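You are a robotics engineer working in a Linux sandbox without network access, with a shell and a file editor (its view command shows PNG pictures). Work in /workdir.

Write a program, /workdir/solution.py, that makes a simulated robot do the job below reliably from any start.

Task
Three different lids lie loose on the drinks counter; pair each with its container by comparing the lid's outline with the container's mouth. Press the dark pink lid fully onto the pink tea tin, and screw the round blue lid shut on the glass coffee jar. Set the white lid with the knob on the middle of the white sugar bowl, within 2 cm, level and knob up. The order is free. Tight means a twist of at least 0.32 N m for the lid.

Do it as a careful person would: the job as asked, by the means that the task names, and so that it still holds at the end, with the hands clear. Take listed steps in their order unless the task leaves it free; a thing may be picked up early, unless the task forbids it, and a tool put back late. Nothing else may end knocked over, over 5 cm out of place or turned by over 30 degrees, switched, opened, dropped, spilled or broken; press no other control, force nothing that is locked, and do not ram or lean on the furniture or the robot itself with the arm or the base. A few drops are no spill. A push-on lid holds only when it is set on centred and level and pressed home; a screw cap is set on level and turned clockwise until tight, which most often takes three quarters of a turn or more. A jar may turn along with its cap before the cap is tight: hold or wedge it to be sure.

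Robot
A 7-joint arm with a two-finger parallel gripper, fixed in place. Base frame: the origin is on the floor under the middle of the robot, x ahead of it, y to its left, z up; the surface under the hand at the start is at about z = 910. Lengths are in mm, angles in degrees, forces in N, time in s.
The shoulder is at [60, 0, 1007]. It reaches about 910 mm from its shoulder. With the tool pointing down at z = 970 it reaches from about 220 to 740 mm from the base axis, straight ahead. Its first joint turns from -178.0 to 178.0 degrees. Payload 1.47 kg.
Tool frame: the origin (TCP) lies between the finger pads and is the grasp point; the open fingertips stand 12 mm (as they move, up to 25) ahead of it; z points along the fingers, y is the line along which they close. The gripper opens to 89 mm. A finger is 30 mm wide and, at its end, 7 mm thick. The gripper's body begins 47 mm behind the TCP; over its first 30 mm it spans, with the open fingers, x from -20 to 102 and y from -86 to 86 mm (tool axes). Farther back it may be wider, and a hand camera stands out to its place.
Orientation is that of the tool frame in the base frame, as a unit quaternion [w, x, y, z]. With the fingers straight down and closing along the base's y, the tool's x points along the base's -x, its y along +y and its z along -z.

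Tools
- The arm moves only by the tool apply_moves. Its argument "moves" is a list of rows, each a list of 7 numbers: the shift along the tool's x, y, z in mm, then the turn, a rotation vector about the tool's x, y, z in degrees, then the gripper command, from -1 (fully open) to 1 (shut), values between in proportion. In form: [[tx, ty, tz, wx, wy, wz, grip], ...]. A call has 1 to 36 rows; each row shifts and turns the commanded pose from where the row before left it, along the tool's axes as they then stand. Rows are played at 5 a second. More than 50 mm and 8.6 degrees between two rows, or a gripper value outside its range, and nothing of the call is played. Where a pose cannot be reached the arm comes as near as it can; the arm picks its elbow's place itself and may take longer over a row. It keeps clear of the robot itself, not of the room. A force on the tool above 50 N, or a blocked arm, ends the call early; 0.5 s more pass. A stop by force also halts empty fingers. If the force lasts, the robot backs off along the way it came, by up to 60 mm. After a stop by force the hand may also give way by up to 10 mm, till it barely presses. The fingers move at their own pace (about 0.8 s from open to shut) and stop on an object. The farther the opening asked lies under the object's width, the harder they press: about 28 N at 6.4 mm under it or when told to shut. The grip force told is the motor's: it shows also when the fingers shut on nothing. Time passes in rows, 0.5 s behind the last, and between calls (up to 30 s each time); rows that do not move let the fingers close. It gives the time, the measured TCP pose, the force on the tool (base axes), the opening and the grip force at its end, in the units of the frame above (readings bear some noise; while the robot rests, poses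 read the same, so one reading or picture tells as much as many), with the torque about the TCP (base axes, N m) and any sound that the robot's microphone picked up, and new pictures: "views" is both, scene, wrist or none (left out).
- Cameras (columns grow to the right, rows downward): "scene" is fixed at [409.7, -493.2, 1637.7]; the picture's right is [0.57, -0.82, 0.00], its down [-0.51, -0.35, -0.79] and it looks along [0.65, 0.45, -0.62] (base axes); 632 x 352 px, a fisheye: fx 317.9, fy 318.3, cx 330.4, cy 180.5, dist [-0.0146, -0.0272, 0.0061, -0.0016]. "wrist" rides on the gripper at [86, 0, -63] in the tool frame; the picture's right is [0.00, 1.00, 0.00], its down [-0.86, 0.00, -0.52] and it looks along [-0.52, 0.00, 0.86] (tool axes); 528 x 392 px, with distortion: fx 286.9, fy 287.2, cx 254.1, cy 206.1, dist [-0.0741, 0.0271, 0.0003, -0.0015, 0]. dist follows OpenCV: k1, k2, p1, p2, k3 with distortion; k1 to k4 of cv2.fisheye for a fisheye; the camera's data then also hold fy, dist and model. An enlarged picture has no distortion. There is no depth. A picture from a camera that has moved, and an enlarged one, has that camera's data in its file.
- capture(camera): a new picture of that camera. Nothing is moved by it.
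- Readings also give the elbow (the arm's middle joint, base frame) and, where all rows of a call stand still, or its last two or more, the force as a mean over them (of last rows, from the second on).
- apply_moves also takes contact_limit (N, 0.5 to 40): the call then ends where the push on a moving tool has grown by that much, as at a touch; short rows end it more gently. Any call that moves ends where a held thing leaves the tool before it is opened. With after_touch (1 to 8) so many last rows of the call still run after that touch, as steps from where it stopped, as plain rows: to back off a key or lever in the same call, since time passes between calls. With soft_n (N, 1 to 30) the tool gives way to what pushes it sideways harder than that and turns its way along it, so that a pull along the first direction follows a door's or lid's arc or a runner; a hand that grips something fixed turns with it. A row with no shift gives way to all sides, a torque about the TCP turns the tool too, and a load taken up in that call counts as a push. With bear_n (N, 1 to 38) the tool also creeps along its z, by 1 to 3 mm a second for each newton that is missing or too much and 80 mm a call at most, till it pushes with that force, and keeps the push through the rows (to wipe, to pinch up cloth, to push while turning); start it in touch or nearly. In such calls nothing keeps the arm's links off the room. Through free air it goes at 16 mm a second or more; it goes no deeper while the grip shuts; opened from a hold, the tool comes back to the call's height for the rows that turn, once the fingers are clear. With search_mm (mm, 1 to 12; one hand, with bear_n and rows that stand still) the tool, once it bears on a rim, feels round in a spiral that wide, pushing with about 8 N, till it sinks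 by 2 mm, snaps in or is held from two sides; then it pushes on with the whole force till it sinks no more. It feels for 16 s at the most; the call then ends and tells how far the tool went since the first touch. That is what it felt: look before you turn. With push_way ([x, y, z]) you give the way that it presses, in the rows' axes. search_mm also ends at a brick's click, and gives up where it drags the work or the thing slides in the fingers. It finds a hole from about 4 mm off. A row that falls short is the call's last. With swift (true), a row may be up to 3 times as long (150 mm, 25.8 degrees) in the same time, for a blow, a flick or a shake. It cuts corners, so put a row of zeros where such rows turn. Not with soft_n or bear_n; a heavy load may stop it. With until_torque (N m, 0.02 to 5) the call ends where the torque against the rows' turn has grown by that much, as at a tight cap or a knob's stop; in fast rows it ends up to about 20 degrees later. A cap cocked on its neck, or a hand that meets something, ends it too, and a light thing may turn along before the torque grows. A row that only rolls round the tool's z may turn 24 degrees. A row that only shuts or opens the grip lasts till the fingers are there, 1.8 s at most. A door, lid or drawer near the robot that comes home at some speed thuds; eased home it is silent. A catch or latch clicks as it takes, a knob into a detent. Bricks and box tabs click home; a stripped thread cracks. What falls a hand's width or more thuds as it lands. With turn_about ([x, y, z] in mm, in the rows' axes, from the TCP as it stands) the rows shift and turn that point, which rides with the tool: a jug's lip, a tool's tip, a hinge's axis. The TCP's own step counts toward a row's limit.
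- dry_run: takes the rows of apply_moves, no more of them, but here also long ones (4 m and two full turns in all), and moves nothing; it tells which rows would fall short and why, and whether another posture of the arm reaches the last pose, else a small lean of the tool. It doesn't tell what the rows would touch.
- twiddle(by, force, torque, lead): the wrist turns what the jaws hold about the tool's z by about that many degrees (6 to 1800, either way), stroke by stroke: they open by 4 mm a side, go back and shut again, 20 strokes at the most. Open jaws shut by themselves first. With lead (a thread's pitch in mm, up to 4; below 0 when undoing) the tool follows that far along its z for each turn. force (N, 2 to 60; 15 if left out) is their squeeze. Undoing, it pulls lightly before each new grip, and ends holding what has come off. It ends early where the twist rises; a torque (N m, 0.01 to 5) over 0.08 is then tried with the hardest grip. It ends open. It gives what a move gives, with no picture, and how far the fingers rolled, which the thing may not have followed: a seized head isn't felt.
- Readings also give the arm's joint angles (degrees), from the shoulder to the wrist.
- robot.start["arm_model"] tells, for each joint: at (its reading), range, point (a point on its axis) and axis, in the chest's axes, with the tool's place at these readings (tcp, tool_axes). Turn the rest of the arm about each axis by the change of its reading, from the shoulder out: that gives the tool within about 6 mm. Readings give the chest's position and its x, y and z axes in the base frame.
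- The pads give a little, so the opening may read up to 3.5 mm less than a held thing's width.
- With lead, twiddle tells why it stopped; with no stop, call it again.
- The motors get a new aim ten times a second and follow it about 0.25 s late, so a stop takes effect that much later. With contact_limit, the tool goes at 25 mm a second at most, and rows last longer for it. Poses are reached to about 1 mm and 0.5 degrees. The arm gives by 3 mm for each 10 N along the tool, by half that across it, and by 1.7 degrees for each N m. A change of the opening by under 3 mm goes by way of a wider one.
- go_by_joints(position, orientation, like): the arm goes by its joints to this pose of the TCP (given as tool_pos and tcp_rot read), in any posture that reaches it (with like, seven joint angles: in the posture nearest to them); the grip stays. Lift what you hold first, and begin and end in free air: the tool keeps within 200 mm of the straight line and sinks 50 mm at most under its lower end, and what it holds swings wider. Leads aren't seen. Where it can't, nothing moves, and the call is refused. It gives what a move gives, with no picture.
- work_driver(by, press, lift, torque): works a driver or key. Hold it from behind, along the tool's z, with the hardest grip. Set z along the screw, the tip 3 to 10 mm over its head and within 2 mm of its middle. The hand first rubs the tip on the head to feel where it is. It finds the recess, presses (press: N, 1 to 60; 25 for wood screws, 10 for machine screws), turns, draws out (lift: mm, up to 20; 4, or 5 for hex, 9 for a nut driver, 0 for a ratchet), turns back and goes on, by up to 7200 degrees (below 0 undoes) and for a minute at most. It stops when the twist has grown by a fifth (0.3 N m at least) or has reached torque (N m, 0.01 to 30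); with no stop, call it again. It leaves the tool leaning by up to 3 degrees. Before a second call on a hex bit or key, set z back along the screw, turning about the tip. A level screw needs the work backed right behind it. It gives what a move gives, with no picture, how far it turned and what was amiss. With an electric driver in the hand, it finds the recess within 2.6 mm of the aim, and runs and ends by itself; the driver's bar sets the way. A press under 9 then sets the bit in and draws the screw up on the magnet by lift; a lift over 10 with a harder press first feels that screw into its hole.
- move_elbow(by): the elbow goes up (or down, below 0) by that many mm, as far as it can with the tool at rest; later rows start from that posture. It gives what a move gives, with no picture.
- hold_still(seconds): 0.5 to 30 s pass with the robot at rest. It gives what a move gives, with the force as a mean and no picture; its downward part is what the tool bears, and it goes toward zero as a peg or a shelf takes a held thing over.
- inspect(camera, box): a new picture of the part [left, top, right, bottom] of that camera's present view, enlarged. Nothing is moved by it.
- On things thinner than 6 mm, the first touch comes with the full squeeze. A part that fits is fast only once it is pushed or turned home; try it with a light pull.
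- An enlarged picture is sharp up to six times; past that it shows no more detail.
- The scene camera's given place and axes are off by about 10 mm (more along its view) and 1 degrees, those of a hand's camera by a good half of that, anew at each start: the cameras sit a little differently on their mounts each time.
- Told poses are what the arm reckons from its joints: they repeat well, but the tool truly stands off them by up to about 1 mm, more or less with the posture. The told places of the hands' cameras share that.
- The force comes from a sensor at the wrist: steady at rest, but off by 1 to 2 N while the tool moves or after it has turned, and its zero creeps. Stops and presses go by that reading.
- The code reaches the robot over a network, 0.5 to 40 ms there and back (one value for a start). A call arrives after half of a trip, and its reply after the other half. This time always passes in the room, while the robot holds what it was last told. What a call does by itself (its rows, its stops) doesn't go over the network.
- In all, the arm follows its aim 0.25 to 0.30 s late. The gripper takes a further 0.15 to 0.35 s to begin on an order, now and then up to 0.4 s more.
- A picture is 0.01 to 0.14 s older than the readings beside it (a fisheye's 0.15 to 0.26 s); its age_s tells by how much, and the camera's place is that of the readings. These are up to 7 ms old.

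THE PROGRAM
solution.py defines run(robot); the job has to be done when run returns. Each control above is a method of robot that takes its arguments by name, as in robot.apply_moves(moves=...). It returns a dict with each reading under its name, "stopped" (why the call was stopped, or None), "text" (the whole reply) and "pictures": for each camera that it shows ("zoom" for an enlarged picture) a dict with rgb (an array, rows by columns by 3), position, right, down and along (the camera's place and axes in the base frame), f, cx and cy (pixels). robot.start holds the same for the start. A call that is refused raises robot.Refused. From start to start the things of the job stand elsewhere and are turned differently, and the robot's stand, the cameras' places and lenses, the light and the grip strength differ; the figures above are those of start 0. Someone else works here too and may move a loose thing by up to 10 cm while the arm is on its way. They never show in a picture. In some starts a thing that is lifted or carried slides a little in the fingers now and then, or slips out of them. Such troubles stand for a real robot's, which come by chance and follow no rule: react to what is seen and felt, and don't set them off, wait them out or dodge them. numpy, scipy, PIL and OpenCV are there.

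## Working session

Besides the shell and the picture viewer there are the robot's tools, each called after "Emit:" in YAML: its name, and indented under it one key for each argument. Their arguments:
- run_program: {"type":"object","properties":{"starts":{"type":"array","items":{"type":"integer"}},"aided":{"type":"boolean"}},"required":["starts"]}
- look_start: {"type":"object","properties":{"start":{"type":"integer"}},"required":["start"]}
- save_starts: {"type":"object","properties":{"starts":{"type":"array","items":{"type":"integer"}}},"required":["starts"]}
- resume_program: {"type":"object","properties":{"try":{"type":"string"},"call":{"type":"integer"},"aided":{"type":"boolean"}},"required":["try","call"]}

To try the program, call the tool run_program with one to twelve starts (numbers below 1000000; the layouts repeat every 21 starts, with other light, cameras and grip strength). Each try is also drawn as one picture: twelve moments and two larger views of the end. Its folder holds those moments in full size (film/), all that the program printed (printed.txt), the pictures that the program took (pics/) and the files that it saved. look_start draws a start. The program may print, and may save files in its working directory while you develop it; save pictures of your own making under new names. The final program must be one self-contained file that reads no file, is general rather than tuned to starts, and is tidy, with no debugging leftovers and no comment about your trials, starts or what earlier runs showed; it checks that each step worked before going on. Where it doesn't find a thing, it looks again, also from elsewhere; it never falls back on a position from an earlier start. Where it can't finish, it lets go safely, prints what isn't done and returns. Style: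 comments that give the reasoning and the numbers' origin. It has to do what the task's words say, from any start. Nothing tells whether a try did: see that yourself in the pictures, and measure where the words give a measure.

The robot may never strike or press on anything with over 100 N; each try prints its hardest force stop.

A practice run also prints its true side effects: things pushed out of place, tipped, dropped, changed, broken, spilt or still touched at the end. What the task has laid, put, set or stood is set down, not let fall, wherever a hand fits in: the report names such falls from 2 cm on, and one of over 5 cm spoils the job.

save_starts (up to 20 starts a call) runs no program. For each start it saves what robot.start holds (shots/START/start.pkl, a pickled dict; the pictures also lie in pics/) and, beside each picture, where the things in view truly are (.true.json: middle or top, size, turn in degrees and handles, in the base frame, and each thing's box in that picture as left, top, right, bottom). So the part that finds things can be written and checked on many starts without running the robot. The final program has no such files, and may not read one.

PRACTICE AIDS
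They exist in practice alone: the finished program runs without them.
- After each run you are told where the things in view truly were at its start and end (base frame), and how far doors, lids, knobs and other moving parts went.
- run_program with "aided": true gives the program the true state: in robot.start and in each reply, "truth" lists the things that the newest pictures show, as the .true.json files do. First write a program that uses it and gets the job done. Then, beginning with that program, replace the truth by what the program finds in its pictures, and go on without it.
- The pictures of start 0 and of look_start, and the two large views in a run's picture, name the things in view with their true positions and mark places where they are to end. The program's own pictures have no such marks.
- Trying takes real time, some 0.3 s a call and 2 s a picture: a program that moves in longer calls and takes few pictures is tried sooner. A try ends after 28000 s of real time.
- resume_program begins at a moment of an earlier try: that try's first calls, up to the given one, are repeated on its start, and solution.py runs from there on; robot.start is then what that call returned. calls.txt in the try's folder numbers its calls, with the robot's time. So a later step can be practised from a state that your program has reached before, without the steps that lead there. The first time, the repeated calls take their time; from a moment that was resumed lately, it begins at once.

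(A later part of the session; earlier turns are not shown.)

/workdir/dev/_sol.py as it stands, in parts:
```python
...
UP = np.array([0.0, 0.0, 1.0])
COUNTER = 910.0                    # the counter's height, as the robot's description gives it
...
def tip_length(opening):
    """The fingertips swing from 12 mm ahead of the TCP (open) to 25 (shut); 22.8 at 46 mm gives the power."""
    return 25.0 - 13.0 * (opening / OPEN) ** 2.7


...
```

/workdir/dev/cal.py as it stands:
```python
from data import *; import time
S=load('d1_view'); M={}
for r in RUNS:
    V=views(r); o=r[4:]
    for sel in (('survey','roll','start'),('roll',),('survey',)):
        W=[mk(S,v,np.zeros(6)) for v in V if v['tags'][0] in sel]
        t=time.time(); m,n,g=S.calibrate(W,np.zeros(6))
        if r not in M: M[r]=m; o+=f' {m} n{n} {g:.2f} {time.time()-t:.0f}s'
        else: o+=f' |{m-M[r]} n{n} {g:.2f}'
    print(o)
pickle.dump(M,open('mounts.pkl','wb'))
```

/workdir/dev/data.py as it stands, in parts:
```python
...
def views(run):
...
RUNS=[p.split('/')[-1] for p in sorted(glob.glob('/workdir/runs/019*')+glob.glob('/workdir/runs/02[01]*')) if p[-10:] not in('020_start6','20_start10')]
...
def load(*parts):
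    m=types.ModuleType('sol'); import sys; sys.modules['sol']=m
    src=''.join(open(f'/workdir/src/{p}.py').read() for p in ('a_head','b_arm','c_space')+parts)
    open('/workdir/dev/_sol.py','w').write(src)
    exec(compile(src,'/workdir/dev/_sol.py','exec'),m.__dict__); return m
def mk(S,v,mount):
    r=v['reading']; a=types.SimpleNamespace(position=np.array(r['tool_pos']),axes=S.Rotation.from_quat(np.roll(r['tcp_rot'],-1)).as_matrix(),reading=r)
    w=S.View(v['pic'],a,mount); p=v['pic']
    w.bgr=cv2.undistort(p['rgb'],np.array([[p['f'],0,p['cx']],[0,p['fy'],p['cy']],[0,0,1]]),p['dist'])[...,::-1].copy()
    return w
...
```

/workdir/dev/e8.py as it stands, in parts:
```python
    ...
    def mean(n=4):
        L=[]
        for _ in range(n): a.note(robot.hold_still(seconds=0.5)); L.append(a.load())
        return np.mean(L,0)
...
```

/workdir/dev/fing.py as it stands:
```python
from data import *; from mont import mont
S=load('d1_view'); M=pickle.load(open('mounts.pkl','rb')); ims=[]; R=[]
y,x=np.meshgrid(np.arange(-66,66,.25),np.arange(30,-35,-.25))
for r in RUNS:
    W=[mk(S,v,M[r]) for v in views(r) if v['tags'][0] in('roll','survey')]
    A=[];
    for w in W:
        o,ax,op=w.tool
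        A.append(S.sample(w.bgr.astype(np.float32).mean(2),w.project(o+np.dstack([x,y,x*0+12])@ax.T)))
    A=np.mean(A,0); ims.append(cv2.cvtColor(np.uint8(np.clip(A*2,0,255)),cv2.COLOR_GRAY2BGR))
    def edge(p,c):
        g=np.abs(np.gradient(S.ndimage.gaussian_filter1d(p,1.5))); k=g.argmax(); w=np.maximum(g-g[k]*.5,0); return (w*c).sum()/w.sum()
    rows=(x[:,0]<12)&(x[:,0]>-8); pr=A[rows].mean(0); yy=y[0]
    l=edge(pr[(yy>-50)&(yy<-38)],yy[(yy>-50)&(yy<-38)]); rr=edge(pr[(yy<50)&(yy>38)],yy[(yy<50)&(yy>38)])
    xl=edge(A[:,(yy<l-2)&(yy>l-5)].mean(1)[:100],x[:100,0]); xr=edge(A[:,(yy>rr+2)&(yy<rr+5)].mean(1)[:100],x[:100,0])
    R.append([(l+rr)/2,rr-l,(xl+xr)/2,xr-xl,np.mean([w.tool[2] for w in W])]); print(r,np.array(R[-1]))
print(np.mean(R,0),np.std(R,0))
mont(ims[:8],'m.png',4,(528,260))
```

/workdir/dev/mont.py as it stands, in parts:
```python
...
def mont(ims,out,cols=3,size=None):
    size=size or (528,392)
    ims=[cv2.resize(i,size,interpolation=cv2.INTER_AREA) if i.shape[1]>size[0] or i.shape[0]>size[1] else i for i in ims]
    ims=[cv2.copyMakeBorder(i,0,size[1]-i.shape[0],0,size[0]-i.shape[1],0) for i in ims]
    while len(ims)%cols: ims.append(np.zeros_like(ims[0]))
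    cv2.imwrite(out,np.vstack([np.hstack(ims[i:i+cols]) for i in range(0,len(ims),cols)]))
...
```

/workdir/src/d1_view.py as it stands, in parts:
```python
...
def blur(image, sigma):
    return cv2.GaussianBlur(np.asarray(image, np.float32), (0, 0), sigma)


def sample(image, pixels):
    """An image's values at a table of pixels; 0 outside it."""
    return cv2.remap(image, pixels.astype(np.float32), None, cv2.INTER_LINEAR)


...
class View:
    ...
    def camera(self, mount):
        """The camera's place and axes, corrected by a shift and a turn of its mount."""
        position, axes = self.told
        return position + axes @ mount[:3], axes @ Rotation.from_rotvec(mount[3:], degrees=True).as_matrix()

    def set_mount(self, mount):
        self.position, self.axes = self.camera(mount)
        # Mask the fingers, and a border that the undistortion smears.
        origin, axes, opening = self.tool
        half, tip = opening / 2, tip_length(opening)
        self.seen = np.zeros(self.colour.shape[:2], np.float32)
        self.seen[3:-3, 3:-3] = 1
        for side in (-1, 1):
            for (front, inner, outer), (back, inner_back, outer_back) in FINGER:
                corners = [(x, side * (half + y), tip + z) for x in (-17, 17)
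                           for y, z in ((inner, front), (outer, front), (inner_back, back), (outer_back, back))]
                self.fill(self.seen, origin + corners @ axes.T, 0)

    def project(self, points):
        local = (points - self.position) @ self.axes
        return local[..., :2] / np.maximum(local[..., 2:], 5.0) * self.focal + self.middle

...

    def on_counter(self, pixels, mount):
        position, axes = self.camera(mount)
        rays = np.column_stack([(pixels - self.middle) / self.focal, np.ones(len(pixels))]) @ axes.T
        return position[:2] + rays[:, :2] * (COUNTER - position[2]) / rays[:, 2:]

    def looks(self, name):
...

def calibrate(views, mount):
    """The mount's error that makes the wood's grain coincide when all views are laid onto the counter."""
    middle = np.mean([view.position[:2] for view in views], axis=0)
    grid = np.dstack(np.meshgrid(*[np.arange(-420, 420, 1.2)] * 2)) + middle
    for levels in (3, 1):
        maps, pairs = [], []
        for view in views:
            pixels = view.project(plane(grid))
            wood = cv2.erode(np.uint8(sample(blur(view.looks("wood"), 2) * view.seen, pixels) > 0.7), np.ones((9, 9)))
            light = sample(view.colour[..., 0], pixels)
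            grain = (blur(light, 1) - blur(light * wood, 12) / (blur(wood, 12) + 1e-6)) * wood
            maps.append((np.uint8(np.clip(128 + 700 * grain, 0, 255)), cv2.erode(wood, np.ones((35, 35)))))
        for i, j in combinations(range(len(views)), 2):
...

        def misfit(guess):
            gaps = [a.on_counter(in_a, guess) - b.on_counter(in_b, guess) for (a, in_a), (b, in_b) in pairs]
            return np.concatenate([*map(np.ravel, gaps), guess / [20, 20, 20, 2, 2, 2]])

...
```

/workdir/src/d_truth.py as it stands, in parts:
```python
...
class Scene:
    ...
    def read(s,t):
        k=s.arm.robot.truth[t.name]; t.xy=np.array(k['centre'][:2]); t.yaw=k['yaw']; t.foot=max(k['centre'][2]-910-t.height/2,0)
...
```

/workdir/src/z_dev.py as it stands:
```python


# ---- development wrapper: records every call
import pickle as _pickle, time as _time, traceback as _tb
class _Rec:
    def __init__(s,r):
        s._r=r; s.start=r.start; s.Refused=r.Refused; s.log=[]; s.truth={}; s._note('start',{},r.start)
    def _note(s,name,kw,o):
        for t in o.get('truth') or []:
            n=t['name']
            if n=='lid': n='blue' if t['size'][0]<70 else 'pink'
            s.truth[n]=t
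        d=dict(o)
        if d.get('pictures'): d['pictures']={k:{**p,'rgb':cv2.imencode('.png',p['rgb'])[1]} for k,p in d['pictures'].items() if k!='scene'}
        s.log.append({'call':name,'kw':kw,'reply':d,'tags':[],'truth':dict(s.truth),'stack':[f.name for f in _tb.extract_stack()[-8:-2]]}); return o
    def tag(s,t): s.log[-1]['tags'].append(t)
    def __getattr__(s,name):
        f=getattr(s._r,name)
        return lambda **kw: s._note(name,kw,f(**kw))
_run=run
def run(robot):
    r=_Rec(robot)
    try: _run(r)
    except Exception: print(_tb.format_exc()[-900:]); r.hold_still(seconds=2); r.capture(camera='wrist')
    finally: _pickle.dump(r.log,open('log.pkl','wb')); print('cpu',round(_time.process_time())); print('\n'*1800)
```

View /workdir/dev/m.png

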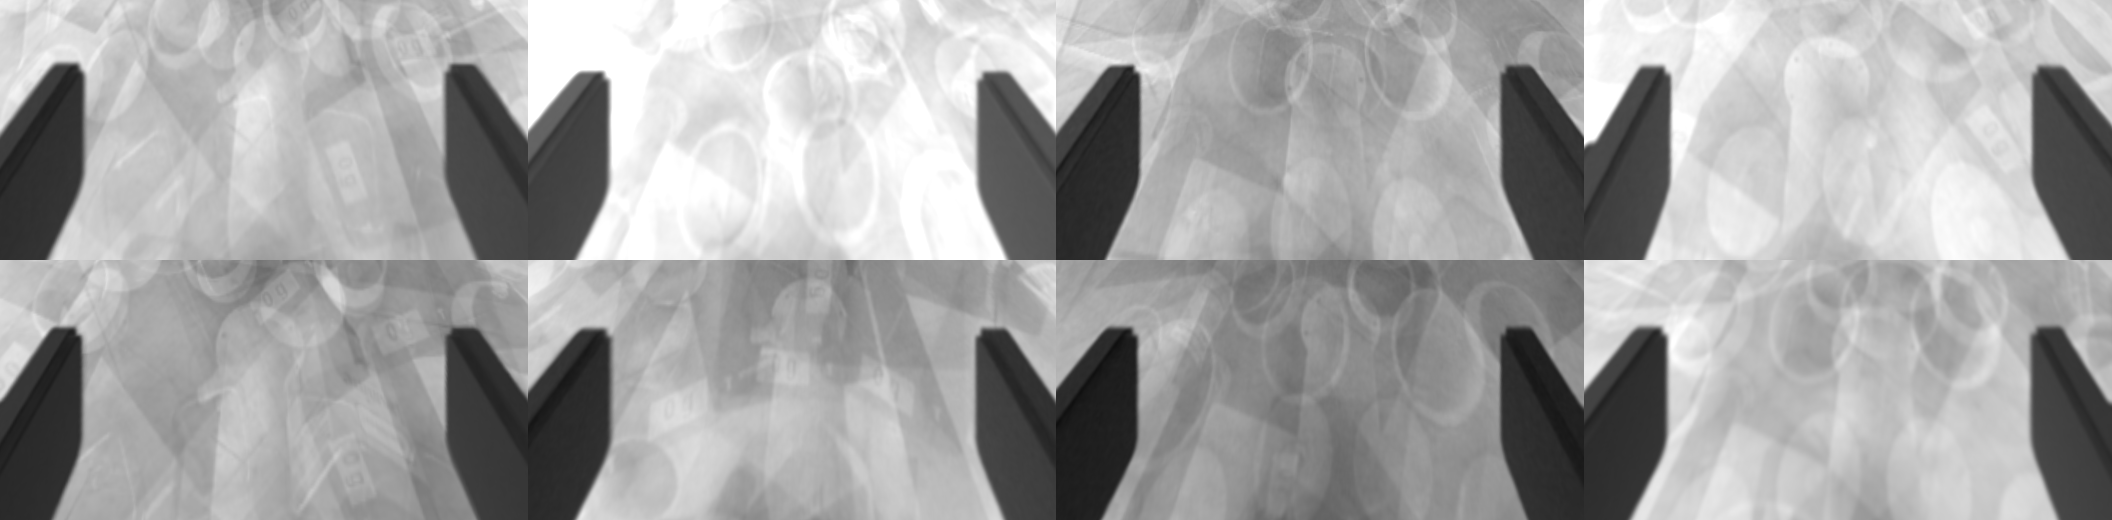

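```bash
cd /workdir && python3 - <<'E'
p='src/d1_view.py'; s=open(p).read()
s=s.replace('''    def on_counter(self, pixels, mount):
        position, axes = self.camera(mount)
        rays = np.column_stack([(pixels - self.middle) / self.focal, np.ones(len(pixels))]) @ axes.T
        return position[:2] + rays[:, :2] * (COUNTER - position[2]) / rays[:, 2:]
''','''    def meet(self, pixels, mount, origin=UP * COUNTER, frame=np.eye(3)):
        """Where the pixels' rays meet the xy plane of a frame, in that frame."""
        position, axes = self.camera(mount)
        rays = np.column_stack([(pixels - self.middle) / self.focal, np.ones(len(pixels))]) @ axes.T @ frame
        start = (position - origin) @ frame
        return start[:2] - rays[:, :2] * start[2] / rays[:, 2:]
''')
s=s.replace('on_counter','meet')
s=s.replace('''def calibrate(views, mount):''','''def steepest(profiles):
    """Where each row of a table peaks, to a fraction of a column, and how high."""
    rows, peak = np.arange(len(profiles)), profiles[:, 1:-1].argmax(axis=1) + 1
    before, top, after = (profiles[rows, peak + k] for k in (-1, 0, 1))
    return peak + np.clip((after - before) / (2 * (2 * top - before - after) + 1e-9), -1, 1), top


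def fingertip_corners(views):
    """The pixels of the open fingertips' inner front corners, from a mean in which the background blurs away."""
    view, light = views[0], blur(np.mean([np.exp(view.colour[..., 0]) for view in views], axis=0), 0.7)
    origin, axes = view.tips()
    steps, corners = np.arange(-5, 5.1, 0.2), []
    for side in (-1, 1):
        corner = np.array([15, side * view.tool[2] / 2, 0])
        shift = np.zeros(3)
        for outward, along in (([1, 0, 0], [0, side * 5, 0]), ([0, -side, 0], [-20, 0, 0])):
            points = corner + np.linspace(0.4, 1, 6)[:, None, None] * along + steps[:, None] * outward
            profile = sample(light, view.project(origin + points @ axes.T)).mean(axis=0)
            shift += np.multiply(outward, steps[0] + 0.2 * steepest(np.gradient(profile)[None])[0])
        corners.append(view.project(origin + axes @ (corner + shift)))
    return np.array(corners)


def calibrate(views, mount):''')
s=s.replace('''    def project(self''','''    def tips(self):
        """The tool's frame, moved forward to the fingertips."""
        origin, axes, opening = self.tool
        return origin + tip_length(opening) * axes[:, 2], axes

    def project(self''')
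s=s.replace('''        origin, axes, opening = self.tool
        half, tip = opening / 2, tip_length(opening)
''','''        (origin, axes), half = self.tips(), self.tool[2] / 2
''').replace("(half + y), tip + z)","(half + y), z)")
s=s.replace('''        def misfit(guess):
''','''        corners = fingertip_corners(views)
        due = [[15, side * views[0].tool[2] / 2] for side in (-1, 1)]

        def misfit(guess):
''')
s=s.replace('''            return np.concatenate([*map(np.ravel, gaps), guess''','''            gaps += [views[0].meet(corners, guess, *views[0].tips()) - due] * trust
            return np.concatenate([*map(np.ravel, gaps), guess''')
s=s.replace("for levels in (3, 1):","for levels, trust in ((3, 0), (1, 200)):")
open(p,'w').write(s)
E
cd dev; sed -i "s/for sel in .*/for sel in (('survey','roll'),):/" cal.py; python3 cal.py | head -5; python3 fing.py | tail -1
python3 - <<'E'
from data import *; from mont import mont
ims=[];B=[]
for r in RUNS:
    V=[v for v in views(r) if v['tags']==['refine coffee jar']]
    f=lambda v:cv2.resize(np.uint8(np.clip(v['pic']['rgb'][100:320,160:350,::-1]*(130/np.median(v['pic']['rgb'])),0,255)),None,fx=1.85,fy=1.85,interpolation=cv2.INTER_CUBIC)
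    ims+=[f(v) for v in V if 'offer' in v['stack']][:1]; B+=[f(v) for v in V if 'carry' in v['stack']][-1:]
mont(ims[:12]+B[:6],'m.png',6,(352,407))
E
```

```text
start0 [ 1.36 -4.49  5.49 -0.3  -0.22 -0.28] n1582 0.30 3s
start1 [ 1.38  1.99  7.16 -0.73 -0.15  0.28] n1434 0.40 3s
start3 [ 0.83 -0.13  1.46 -0.65 -0.24 -0.37] n1454 0.30 3s
start11 [-8.22 -1.47 -3.96 -0.92 -0.07  0.28] n1749 0.33 3s
start2 [-1.31 -0.89 -7.84 -0.22 -0.16 -0.77] n1427 0.28 2s
[-0.02 89.22 15.01 -0.06 88.81] [0.22 0.19 0.22 0.19 0.08]
```

View /workdir/dev/m.png

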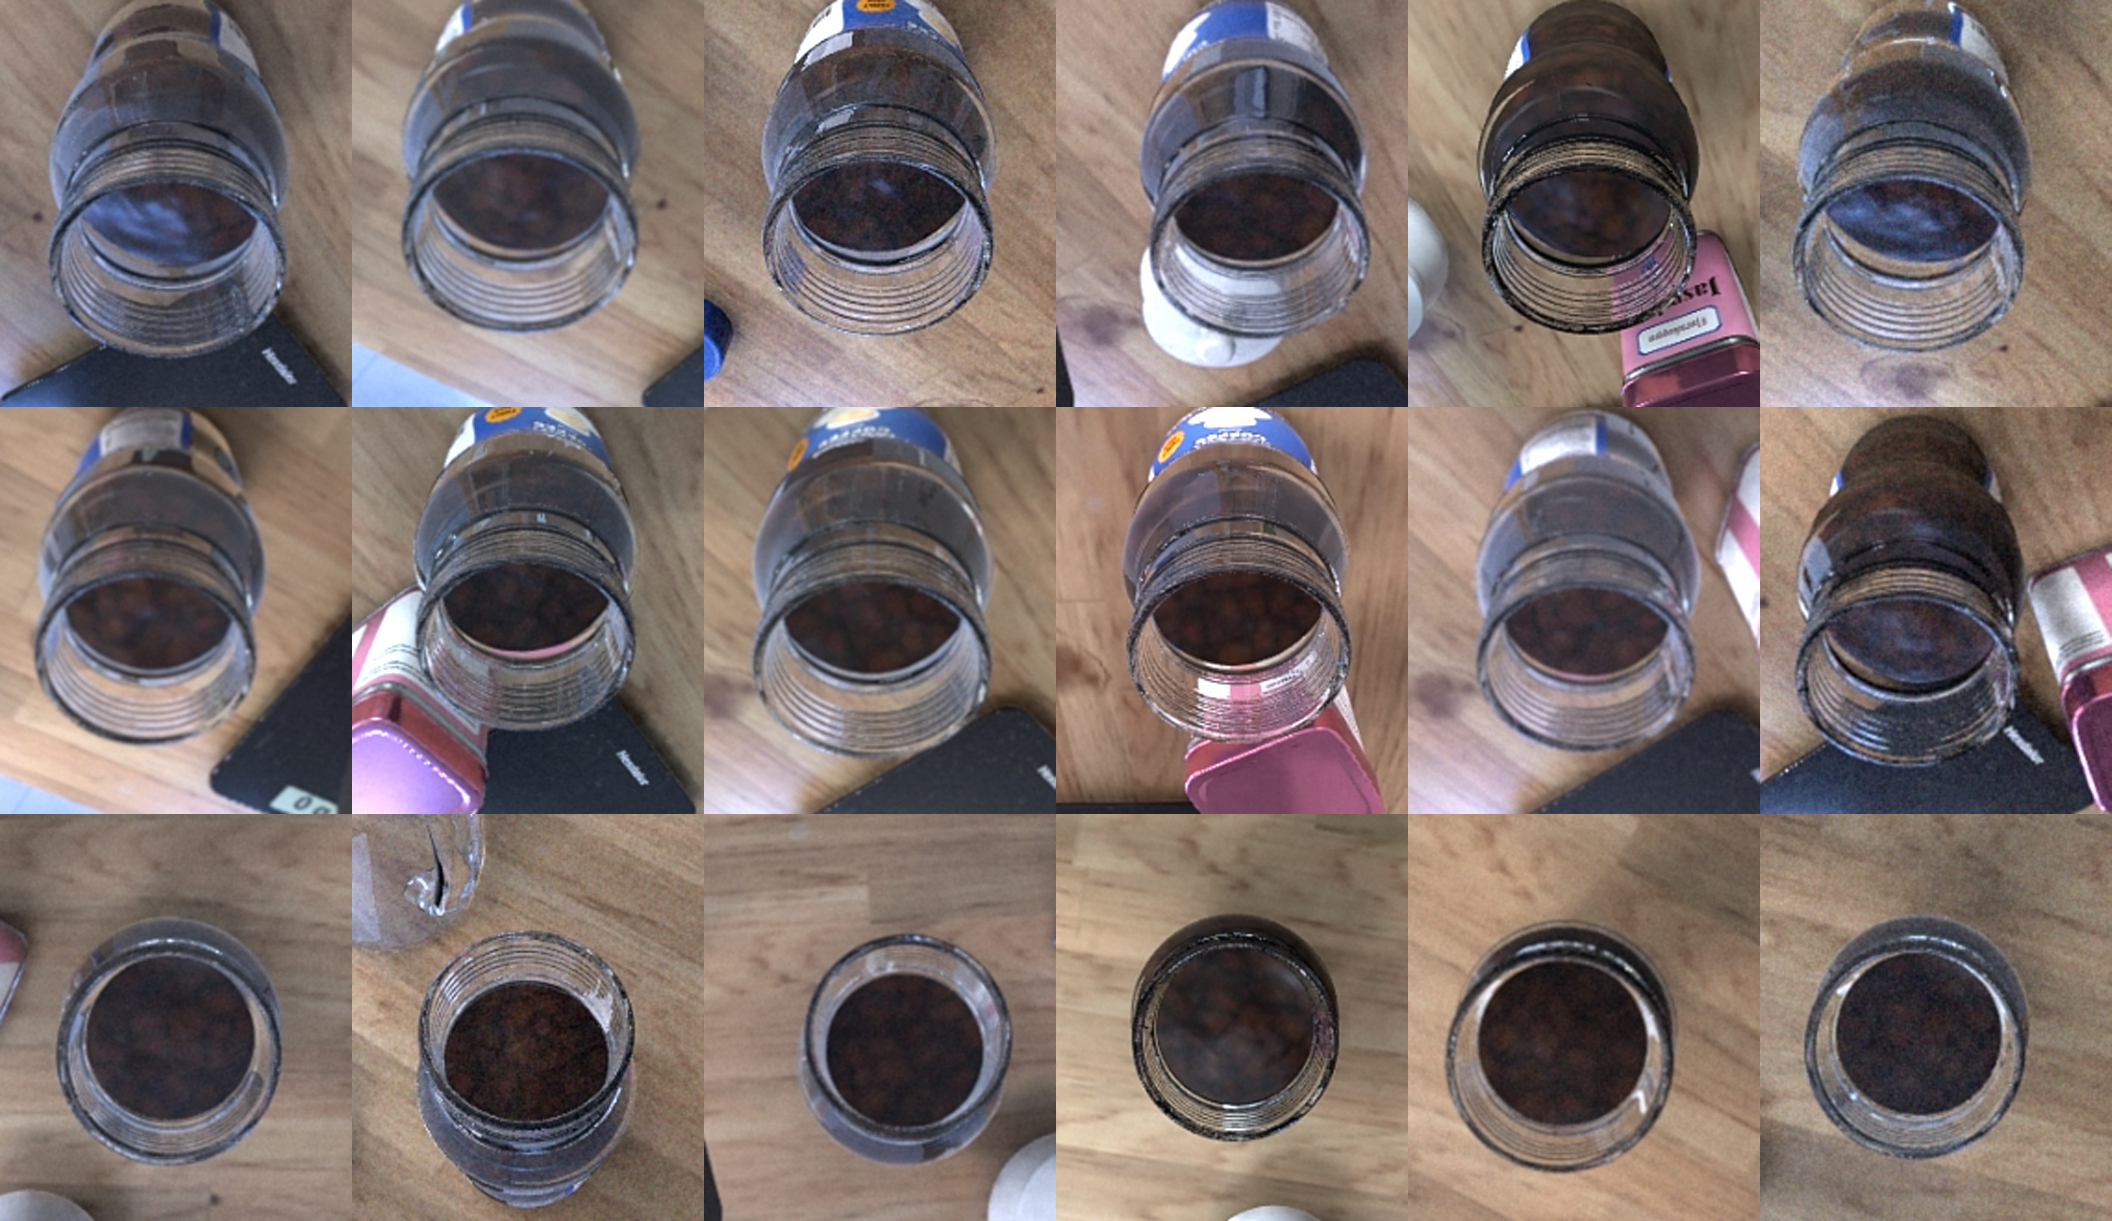

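```bash
cd /workdir/dev && python3 - <<'E'
from data import *; from mont import mont
S=load('d1_view'); M=pickle.load(open('mounts.pkl','rb')); cols=[]
for r,tag,k in (('019_start3','resurvey',2),('020_start2','refine pink',0),('019_start3','held pink',0),('021_start14','held pink',0),('020_start5','held blue',0),('021_start13','refine sugar bowl',0)):
    v=[v for v in views(r) if tag in v['tags']][k]; w=mk(S,v,M[r]); c=w.colour
    g=lambda a,s:cv2.applyColorMap(np.uint8(np.clip(128+a*s,0,255)),cv2.COLORMAP_TURBO)
    b=np.uint8(np.clip(w.bgr*1.4,0,255)); b[w.seen==0,1]=90
    cols.append([b,g(c[...,0],90),g(c[...,1],110),g(c[...,2],300)])
mont([c[i] for i in range(4) for c in cols],'m.png',6,(352,261))
E
```

```text
(no output)
```

View /workdir/dev/m.png

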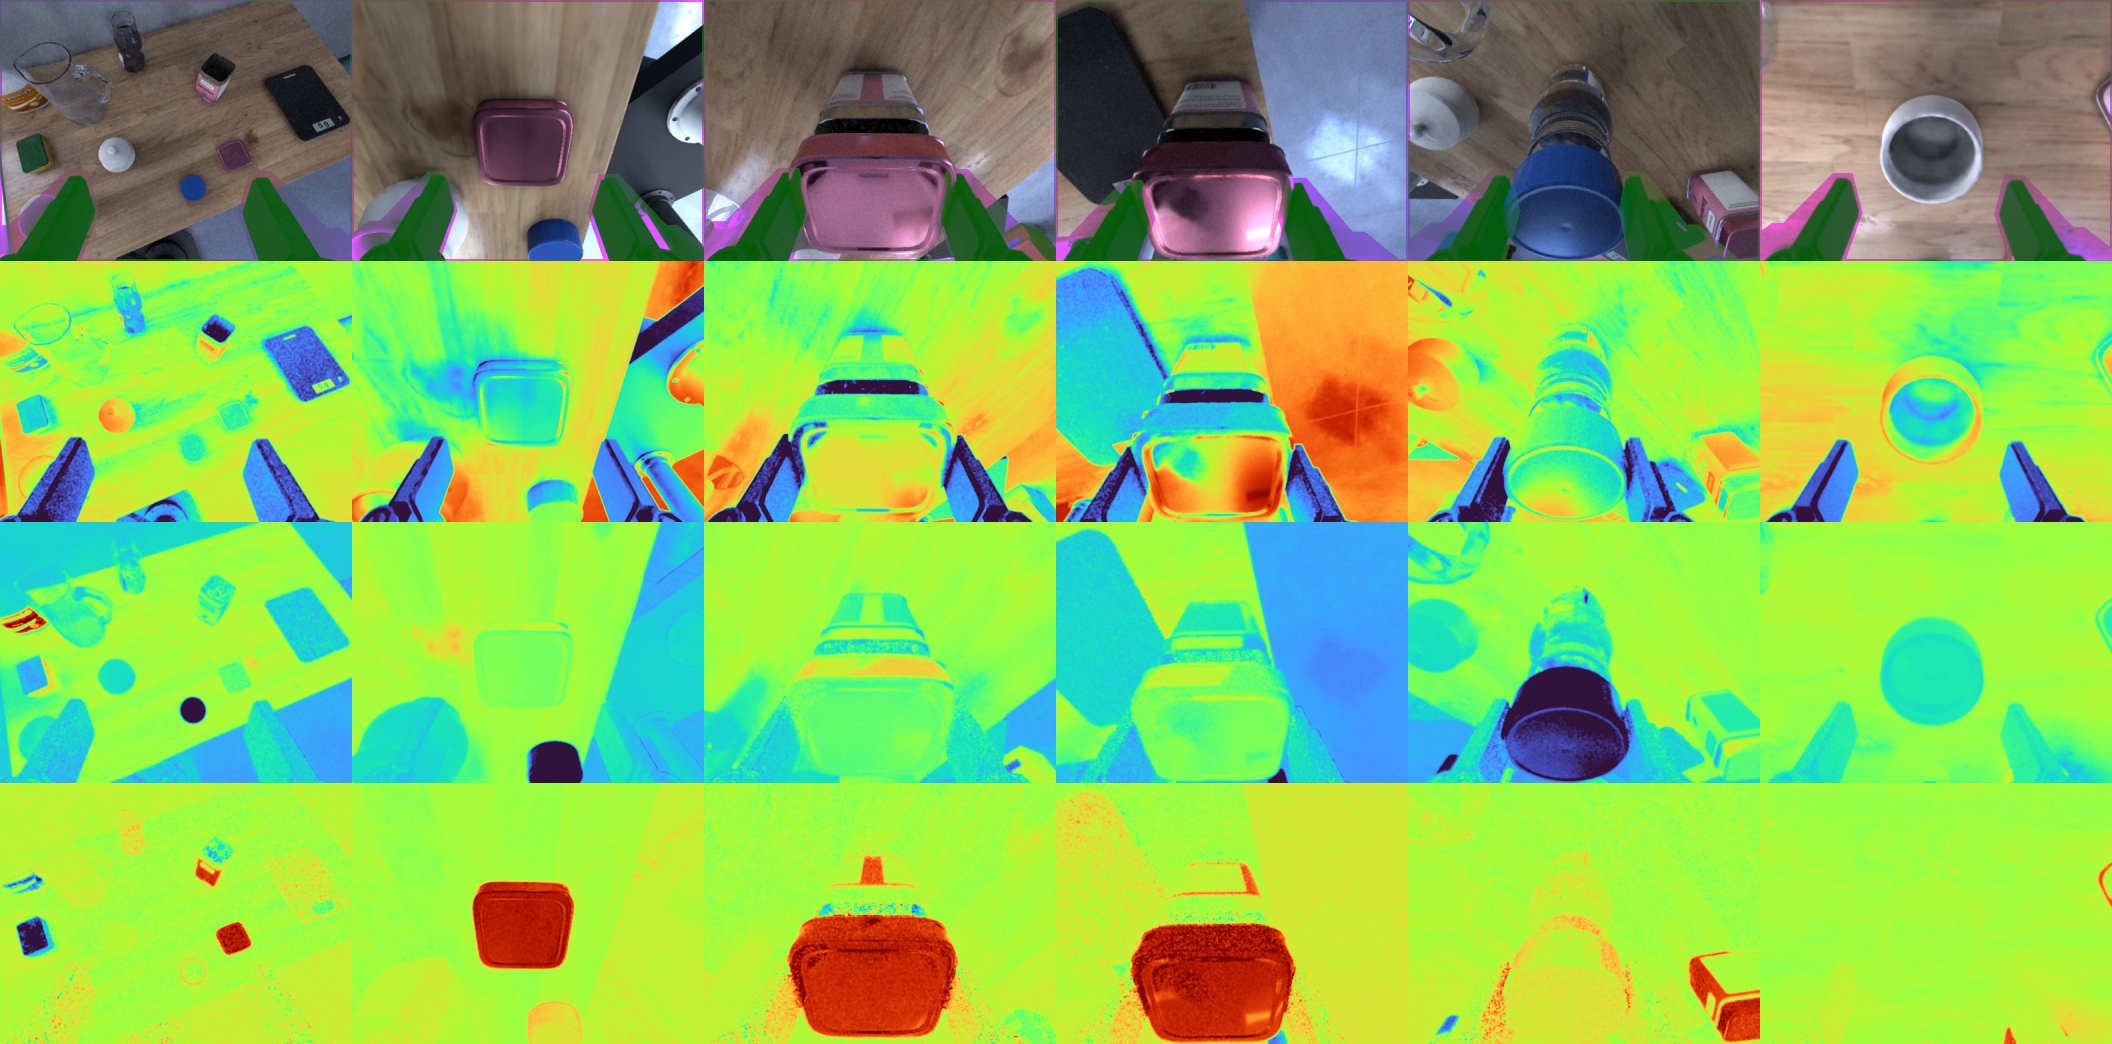

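```bash
cd /workdir && ls -la . src dev && wc -l src/* && cat dev/build.sh && cat src/a_head.py src/b_arm.py
```

```text
.:
total 72
drwxr-xr-x  9 agent agent  4096 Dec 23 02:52 .
drwxr-xr-x 22 root  root   4096 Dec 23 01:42 ..
drwxr-xr-x  2 agent agent  4096 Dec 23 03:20 __pycache__
drwxr-xr-x  2 agent agent  4096 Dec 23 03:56 dev
drwxr-xr-x  2 agent agent  4096 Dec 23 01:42 pics
drwxr-xr-x 50 agent agent  4096 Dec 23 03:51 runs
drwxr-xr-x 62 agent agent  4096 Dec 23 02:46 shots
-rw-r--r--  1 agent agent 36749 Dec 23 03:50 solution.py
drwxr-xr-x  2 agent agent  4096 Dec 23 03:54 src
drwxr-xr-x  3 agent agent  4096 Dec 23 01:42 start0

dev:
total 23992
drwxr-xr-x 2 agent agent    4096 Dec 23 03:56 .
drwxr-xr-x 9 agent agent    4096 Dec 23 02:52 ..
-rw-r--r-- 1 agent agent   24120 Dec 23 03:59 _sol.py
-rw-r--r-- 1 agent agent    1301 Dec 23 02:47 balls.py
-rw-r--r-- 1 agent agent    6015 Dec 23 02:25 base.py
-rwxr-xr-x 1 agent agent     167 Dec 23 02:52 build.sh
-rw-r--r-- 1 agent agent    1120 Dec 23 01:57 cab.py
-rw-r--r-- 1 agent agent     426 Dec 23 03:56 cal.py
-rw-r--r-- 1 agent agent    1360 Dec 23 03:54 data.py
-rw-r--r-- 1 agent agent    1068 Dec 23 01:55 e1.py
-rw-r--r-- 1 agent agent     668 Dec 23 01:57 e2.py
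-rw-r--r-- 1 agent agent     894 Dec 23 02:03 e3.py
-rw-r--r-- 1 agent agent     938 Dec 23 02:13 e4.py
-rw-r--r-- 1 agent agent     886 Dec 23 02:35 e5.py
-rw-r--r-- 1 agent agent    1536 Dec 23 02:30 e6.py
-rw-r--r-- 1 agent agent    1863 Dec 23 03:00 e7.py
-rw-r--r-- 1 agent agent    1051 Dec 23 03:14 e8.py
-rw-r--r-- 1 agent agent     843 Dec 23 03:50 e9.py
-rw-r--r-- 1 agent agent    1123 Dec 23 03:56 fing.py
-rw-r--r-- 1 agent agent    1469 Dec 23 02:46 lay.py
-rw-r--r-- 1 agent agent   37005 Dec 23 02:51 layouts.pkl
-rw-r--r-- 1 agent agent     313 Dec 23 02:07 lg.py
-rw-r--r-- 1 agent agent 3338319 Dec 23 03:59 m.png
-rw-r--r-- 1 agent agent     671 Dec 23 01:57 mont.py
-rw-r--r-- 1 agent agent    1861 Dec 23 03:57 mounts.pkl
-rw-r--r-- 1 agent agent     298 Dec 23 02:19 moved.py
-rw-r--r-- 1 agent agent     865 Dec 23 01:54 ov.py
-rw-r--r-- 1 agent agent    1105 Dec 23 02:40 plantest.py
-rwxr-xr-x 1 agent agent     378 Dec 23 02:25 pr.sh
-rw-r--r-- 1 agent agent 3639373 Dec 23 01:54 s0.png
-rw-r--r-- 1 agent agent 3524401 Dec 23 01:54 s1.png
-rw-r--r-- 1 agent agent 3558116 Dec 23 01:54 s2.png
-rw-r--r-- 1 agent agent     722 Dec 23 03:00 show.py
-rw-r--r-- 1 agent agent 3379583 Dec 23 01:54 w0.png
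-rw-r--r-- 1 agent agent 3399510 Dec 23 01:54 w1.png
-rw-r--r-- 1 agent agent 3533243 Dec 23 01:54 w2.png

src:
total 60
drwxr-xr-x 2 agent agent  4096 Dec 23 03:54 .
drwxr-xr-x 9 agent agent  4096 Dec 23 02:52 ..
-rw-r--r-- 1 agent agent  2161 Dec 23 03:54 a_head.py
-rw-r--r-- 1 agent agent  7079 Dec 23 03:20 b_arm.py
-rw-r--r-- 1 agent agent  6853 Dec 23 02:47 c_space.py
-rw-r--r-- 1 agent agent  8027 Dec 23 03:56 d1_view.py
-rw-r--r-- 1 agent agent  3370 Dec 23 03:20 d_truth.py
-rw-r--r-- 1 agent agent 15287 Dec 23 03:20 e_job.py
-rw-r--r-- 1 agent agent  1170 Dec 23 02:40 z_dev.py
   62 src/a_head.py
  153 src/b_arm.py
  130 src/c_space.py
  150 src/d1_view.py
   57 src/d_truth.py
  319 src/e_job.py
   25 src/z_dev.py
  896 total
#!/bin/bash
cd /workdir; cat src/a_head.py src/b_arm.py src/c_space.py ${1:-src/d_scene.py} src/e_job.py src/z_dev.py > solution.py; python3 -m py_compile solution.py
"""Closes the sugar bowl, the tea tin and the coffee jar with their lids.

Everything is found with the wrist camera (the scene camera is often aimed away from the counter).
Pressing and screwing need an upright tool, which reaches less far than the containers may stand; such a
container is brought nearer just above the counter, closed there and put back.

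Units are mm, degrees, N and N m. A "pose" is [x, y, z, heading, lean] of the TCP: heading is the compass
direction of the camera's side of the hand, lean tips the fingers from straight down toward that direction.
"""
from dataclasses import dataclass
from itertools import combinations, product

import cv2
import numpy as np
from scipy import ndimage, optimize, sparse
from scipy.sparse.csgraph import dijkstra
from scipy.spatial.transform import Rotation

SHOULDER = np.array([60.0, 0.0, 1007.0])
UP = np.array([0.0, 0.0, 1.0])
COUNTER = 910.0                    # the counter's height, as the robot's description gives it
OPEN = 89.0                        # the gripper's full opening


class Setback(Exception):
    """A step did not go as planned; the hand lets go, looks afresh and the step is tried again."""


@dataclass(eq=False)
class Thing:
    """A lid or a container: its measured sizes, and where it was last seen."""
    name: str
    height: float
    width: float                   # overall: the diameter, or across the flats of a square thing
    grip_width: float              # where the fingers take it
    grip_depth: float              # how far below its top the fingertips go
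    square: bool = False
    xy: np.ndarray = None
    yaw: float = 0.0
    foot: float = 0.0              # its underside above the counter

    @property
    def top(self):
        return COUNTER + self.foot + self.height


def unit(angle):
    return np.array([np.cos(np.radians(angle)), np.sin(np.radians(angle))])


def wrap(angle, period=360.0):
    return (angle + period / 2) % period - period / 2


def bearing(p):
    return float(np.degrees(np.arctan2(p[1] - SHOULDER[1], p[0] - SHOULDER[0])))


def radius(p):
    return np.linalg.norm(np.asarray(p)[..., :2] - SHOULDER[:2], axis=-1)


# ---------------------------------------------------------------------------------------------- the arm

# Link lengths, from robot.start["arm_model"]: shoulder to elbow, elbow to wrist, and from the wrist's
# middle across to the tool's axis and along that to the TCP.
UPPER_ARM, FOREARM, WRIST_ACROSS, WRIST_ALONG = 298.0, 351.0, 76.0, 247.0
GIVE = 0.7                         # mm per N by which the upright tool yields (its own 0.3, plus the joints')


def tool_axes(pose):
    """The tool's x, y and z in the base frame, as columns."""
    ahead, lean = np.append(unit(pose[3]), 0.0), np.radians(pose[4])
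    x = np.cos(lean) * ahead + np.sin(lean) * UP
    z = np.sin(lean) * ahead - np.cos(lean) * UP
    return np.column_stack([x, [ahead[1], -ahead[0], 0.0], z])


def shifted(pose, shift):
    return np.concatenate([pose[:3] + shift, pose[3:]])


def between(a, b, step, turn):
    """The poses after a up to b, at most step mm and turn degrees apart."""
    count = max(np.linalg.norm(b[:3] - a[:3]) / step, np.linalg.norm(b[3:] - a[3:]) / turn, 1)
    return list(np.linspace(a, b, int(np.ceil(count)) + 1)[1:])


def tip_length(opening):
    """The fingertips swing from 12 mm ahead of the TCP (open) to 25 (shut); 22.8 at 46 mm gives the power."""
    return 25.0 - 13.0 * (opening / OPEN) ** 2.7


def wrist_and_elbow(pose):
    """Where the wrist's middle and the elbow are in the ordinary posture, with the elbow up."""
    z = tool_axes(pose)[:, 2]
    flange = pose[:3] - WRIST_ALONG * z - SHOULDER
    across = flange - (flange @ z) * z
    wrist = flange - WRIST_ACROSS * across / np.linalg.norm(across)
    span = np.linalg.norm(wrist)
    line = wrist / span
    along = min((UPPER_ARM ** 2 - FOREARM ** 2 + span ** 2) / (2 * span), UPPER_ARM)
    above = UP - line[2] * line
    elbow = along * line + np.sqrt(UPPER_ARM ** 2 - along ** 2) * above / np.linalg.norm(above)
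    return SHOULDER + wrist, SHOULDER + elbow


def in_reach(pose):
    """Neither nearly stretched (649 mm from shoulder to wrist) nor folded up over the shoulder."""
    wrist = wrist_and_elbow(pose)[0]
    return 230 < np.linalg.norm(wrist - SHOULDER) < 632 and (wrist - SHOULDER)[:2] @ unit(bearing(pose)) > 60


class Arm:
    """Turns poses into the robot's relative rows, and keeps track of the commanded pose."""

    def __init__(self, robot):
        self.robot = robot
        self.opening = OPEN            # as commanded
        self.heard = ""
        self.zero = np.zeros(6)
        self.note(robot.start)
        self.sync()

    def note(self, reply):
        self.reading = reply
        self.position = np.array(reply["tool_pos"])
        self.axes = Rotation.from_quat(np.roll(reply["tcp_rot"], -1)).as_matrix()
        self.heard += str(reply.get("heard", ""))
        return reply

    def sync(self):
        """Takes the measured pose for the commanded one, which holds in free air and after a stop."""
        self.aim_axes = self.axes
        toward = bearing(self.position) - self.reading["joint angles"][6]
        heading = np.degrees(np.arctan2(self.axes[0, 1], -self.axes[1, 1]))
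        lean = np.degrees(np.arctan2(self.axes[2, 0], -self.axes[2, 2]))
        # Bearing minus heading is the last joint's angle, which tells which way round the hand is wound.
        self.pose = np.array([*self.position, toward + wrap(heading - toward), lean])

    def row(self, shift=(0, 0, 0), turn=(0, 0, 0)):
        return [*map(float, shift), *map(float, turn), 1.0 - 2.0 * self.opening / OPEN]

    def move(self, *goals, step=40.0, rest=1, touch=None):
        """Goes through the poses. With touch (N) it stops at a contact, and returns whether it did."""
        rows, last, axes = [], self.pose, self.aim_axes
        for goal in goals:
            for pose in between(last, goal, step, 6.5):
                turn = Rotation.from_matrix(axes.T @ tool_axes(pose)).as_rotvec(degrees=True)
                turn *= min(1.0, 8.5 / max(np.linalg.norm(turn), 1e-9))      # a row's limit
                rows.append(self.row(axes.T @ (pose[:3] - last[:3]), turn))
                last, axes = pose, axes @ Rotation.from_rotvec(turn, degrees=True).as_matrix()
        rows += [self.row()] * rest
        options = {"contact_limit": touch} if touch else {}
        for first in range(0, len(rows), 36):
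            reply = self.note(self.robot.apply_moves(moves=rows[first:first + 36], **options))
            if reply["stopped"] or "out of reach" in reply["text"]:
                self.sync()
                if touch and "as was asked" in (reply["stopped"] or ""):
                    return True
                raise Setback(reply["stopped"] or "a pose was out of reach")
        self.pose, self.aim_axes = last, axes
        return False

    def settle(self, goal):
        """Goes to a pose in free air, and makes up for what the joints leave short of it."""
        self.move(goal, step=20.0)
        if np.linalg.norm(self.position - goal[:3]) > 0.5:
            self.sync()
            self.move(goal)

    def raise_elbow(self):
        """The elbow drifts sideways over many rows, while the clearances count on its being up."""
        sag = wrist_and_elbow(self.pose)[1][2] - self.reading["elbow"][2]
        if sag > 25:
            self.note(self.robot.move_elbow(by=float(sag)))

    def grip(self, opening):
        self.opening = opening
        return self.note(self.robot.apply_moves(moves=[self.row()] * 2))["opening"]

    def load(self):
        """Force and torque on the tool since the last tare."""
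        return np.array([*self.reading["wrist_force"], *self.reading["ft_torque"]]) - self.zero

    def tare(self):
        reply = self.note(self.robot.hold_still(seconds=0.5))
        self.zero = np.array([*reply.get("mean force", reply["wrist_force"]), *reply["ft_torque"]])

    def bear(self, force, turn=0.0, rows=8, **options):
        """Pushes the upright tool down with that force, turning it clockwise. Returns why it stopped."""
        moves = [self.row(turn=(0, 0, turn / rows))] * rows
        stopped = self.note(self.robot.apply_moves(moves=moves, bear_n=force, **options))["stopped"]
        self.sync()
        if stopped and "torque" not in stopped:
            raise Setback(stopped)
        return stopped

    def nudge(self, shift=(0, 0, 0), turn=0.0, rows=2):
        """A small step from the commanded pose, which under load lies well beyond the measured one."""
        step = self.row(self.axes.T @ np.asarray(shift) / rows, (0, 0, turn / rows))
        stopped = self.note(self.robot.apply_moves(moves=[step] * rows))["stopped"]
        self.sync()
        # Half-open fingertips that come off a lid's top are reported like a thing that has slipped out.
        if stopped and not (self.opening and "left the tool" in stopped):
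            raise Setback(stopped)

    def ease(self):
        """Takes the push off, so that the hand does not lurch when it lets go."""
        for _ in range(5):
            if self.load()[2] < 3:
                break
            self.nudge(UP * 0.85 * GIVE * self.load()[2])
```

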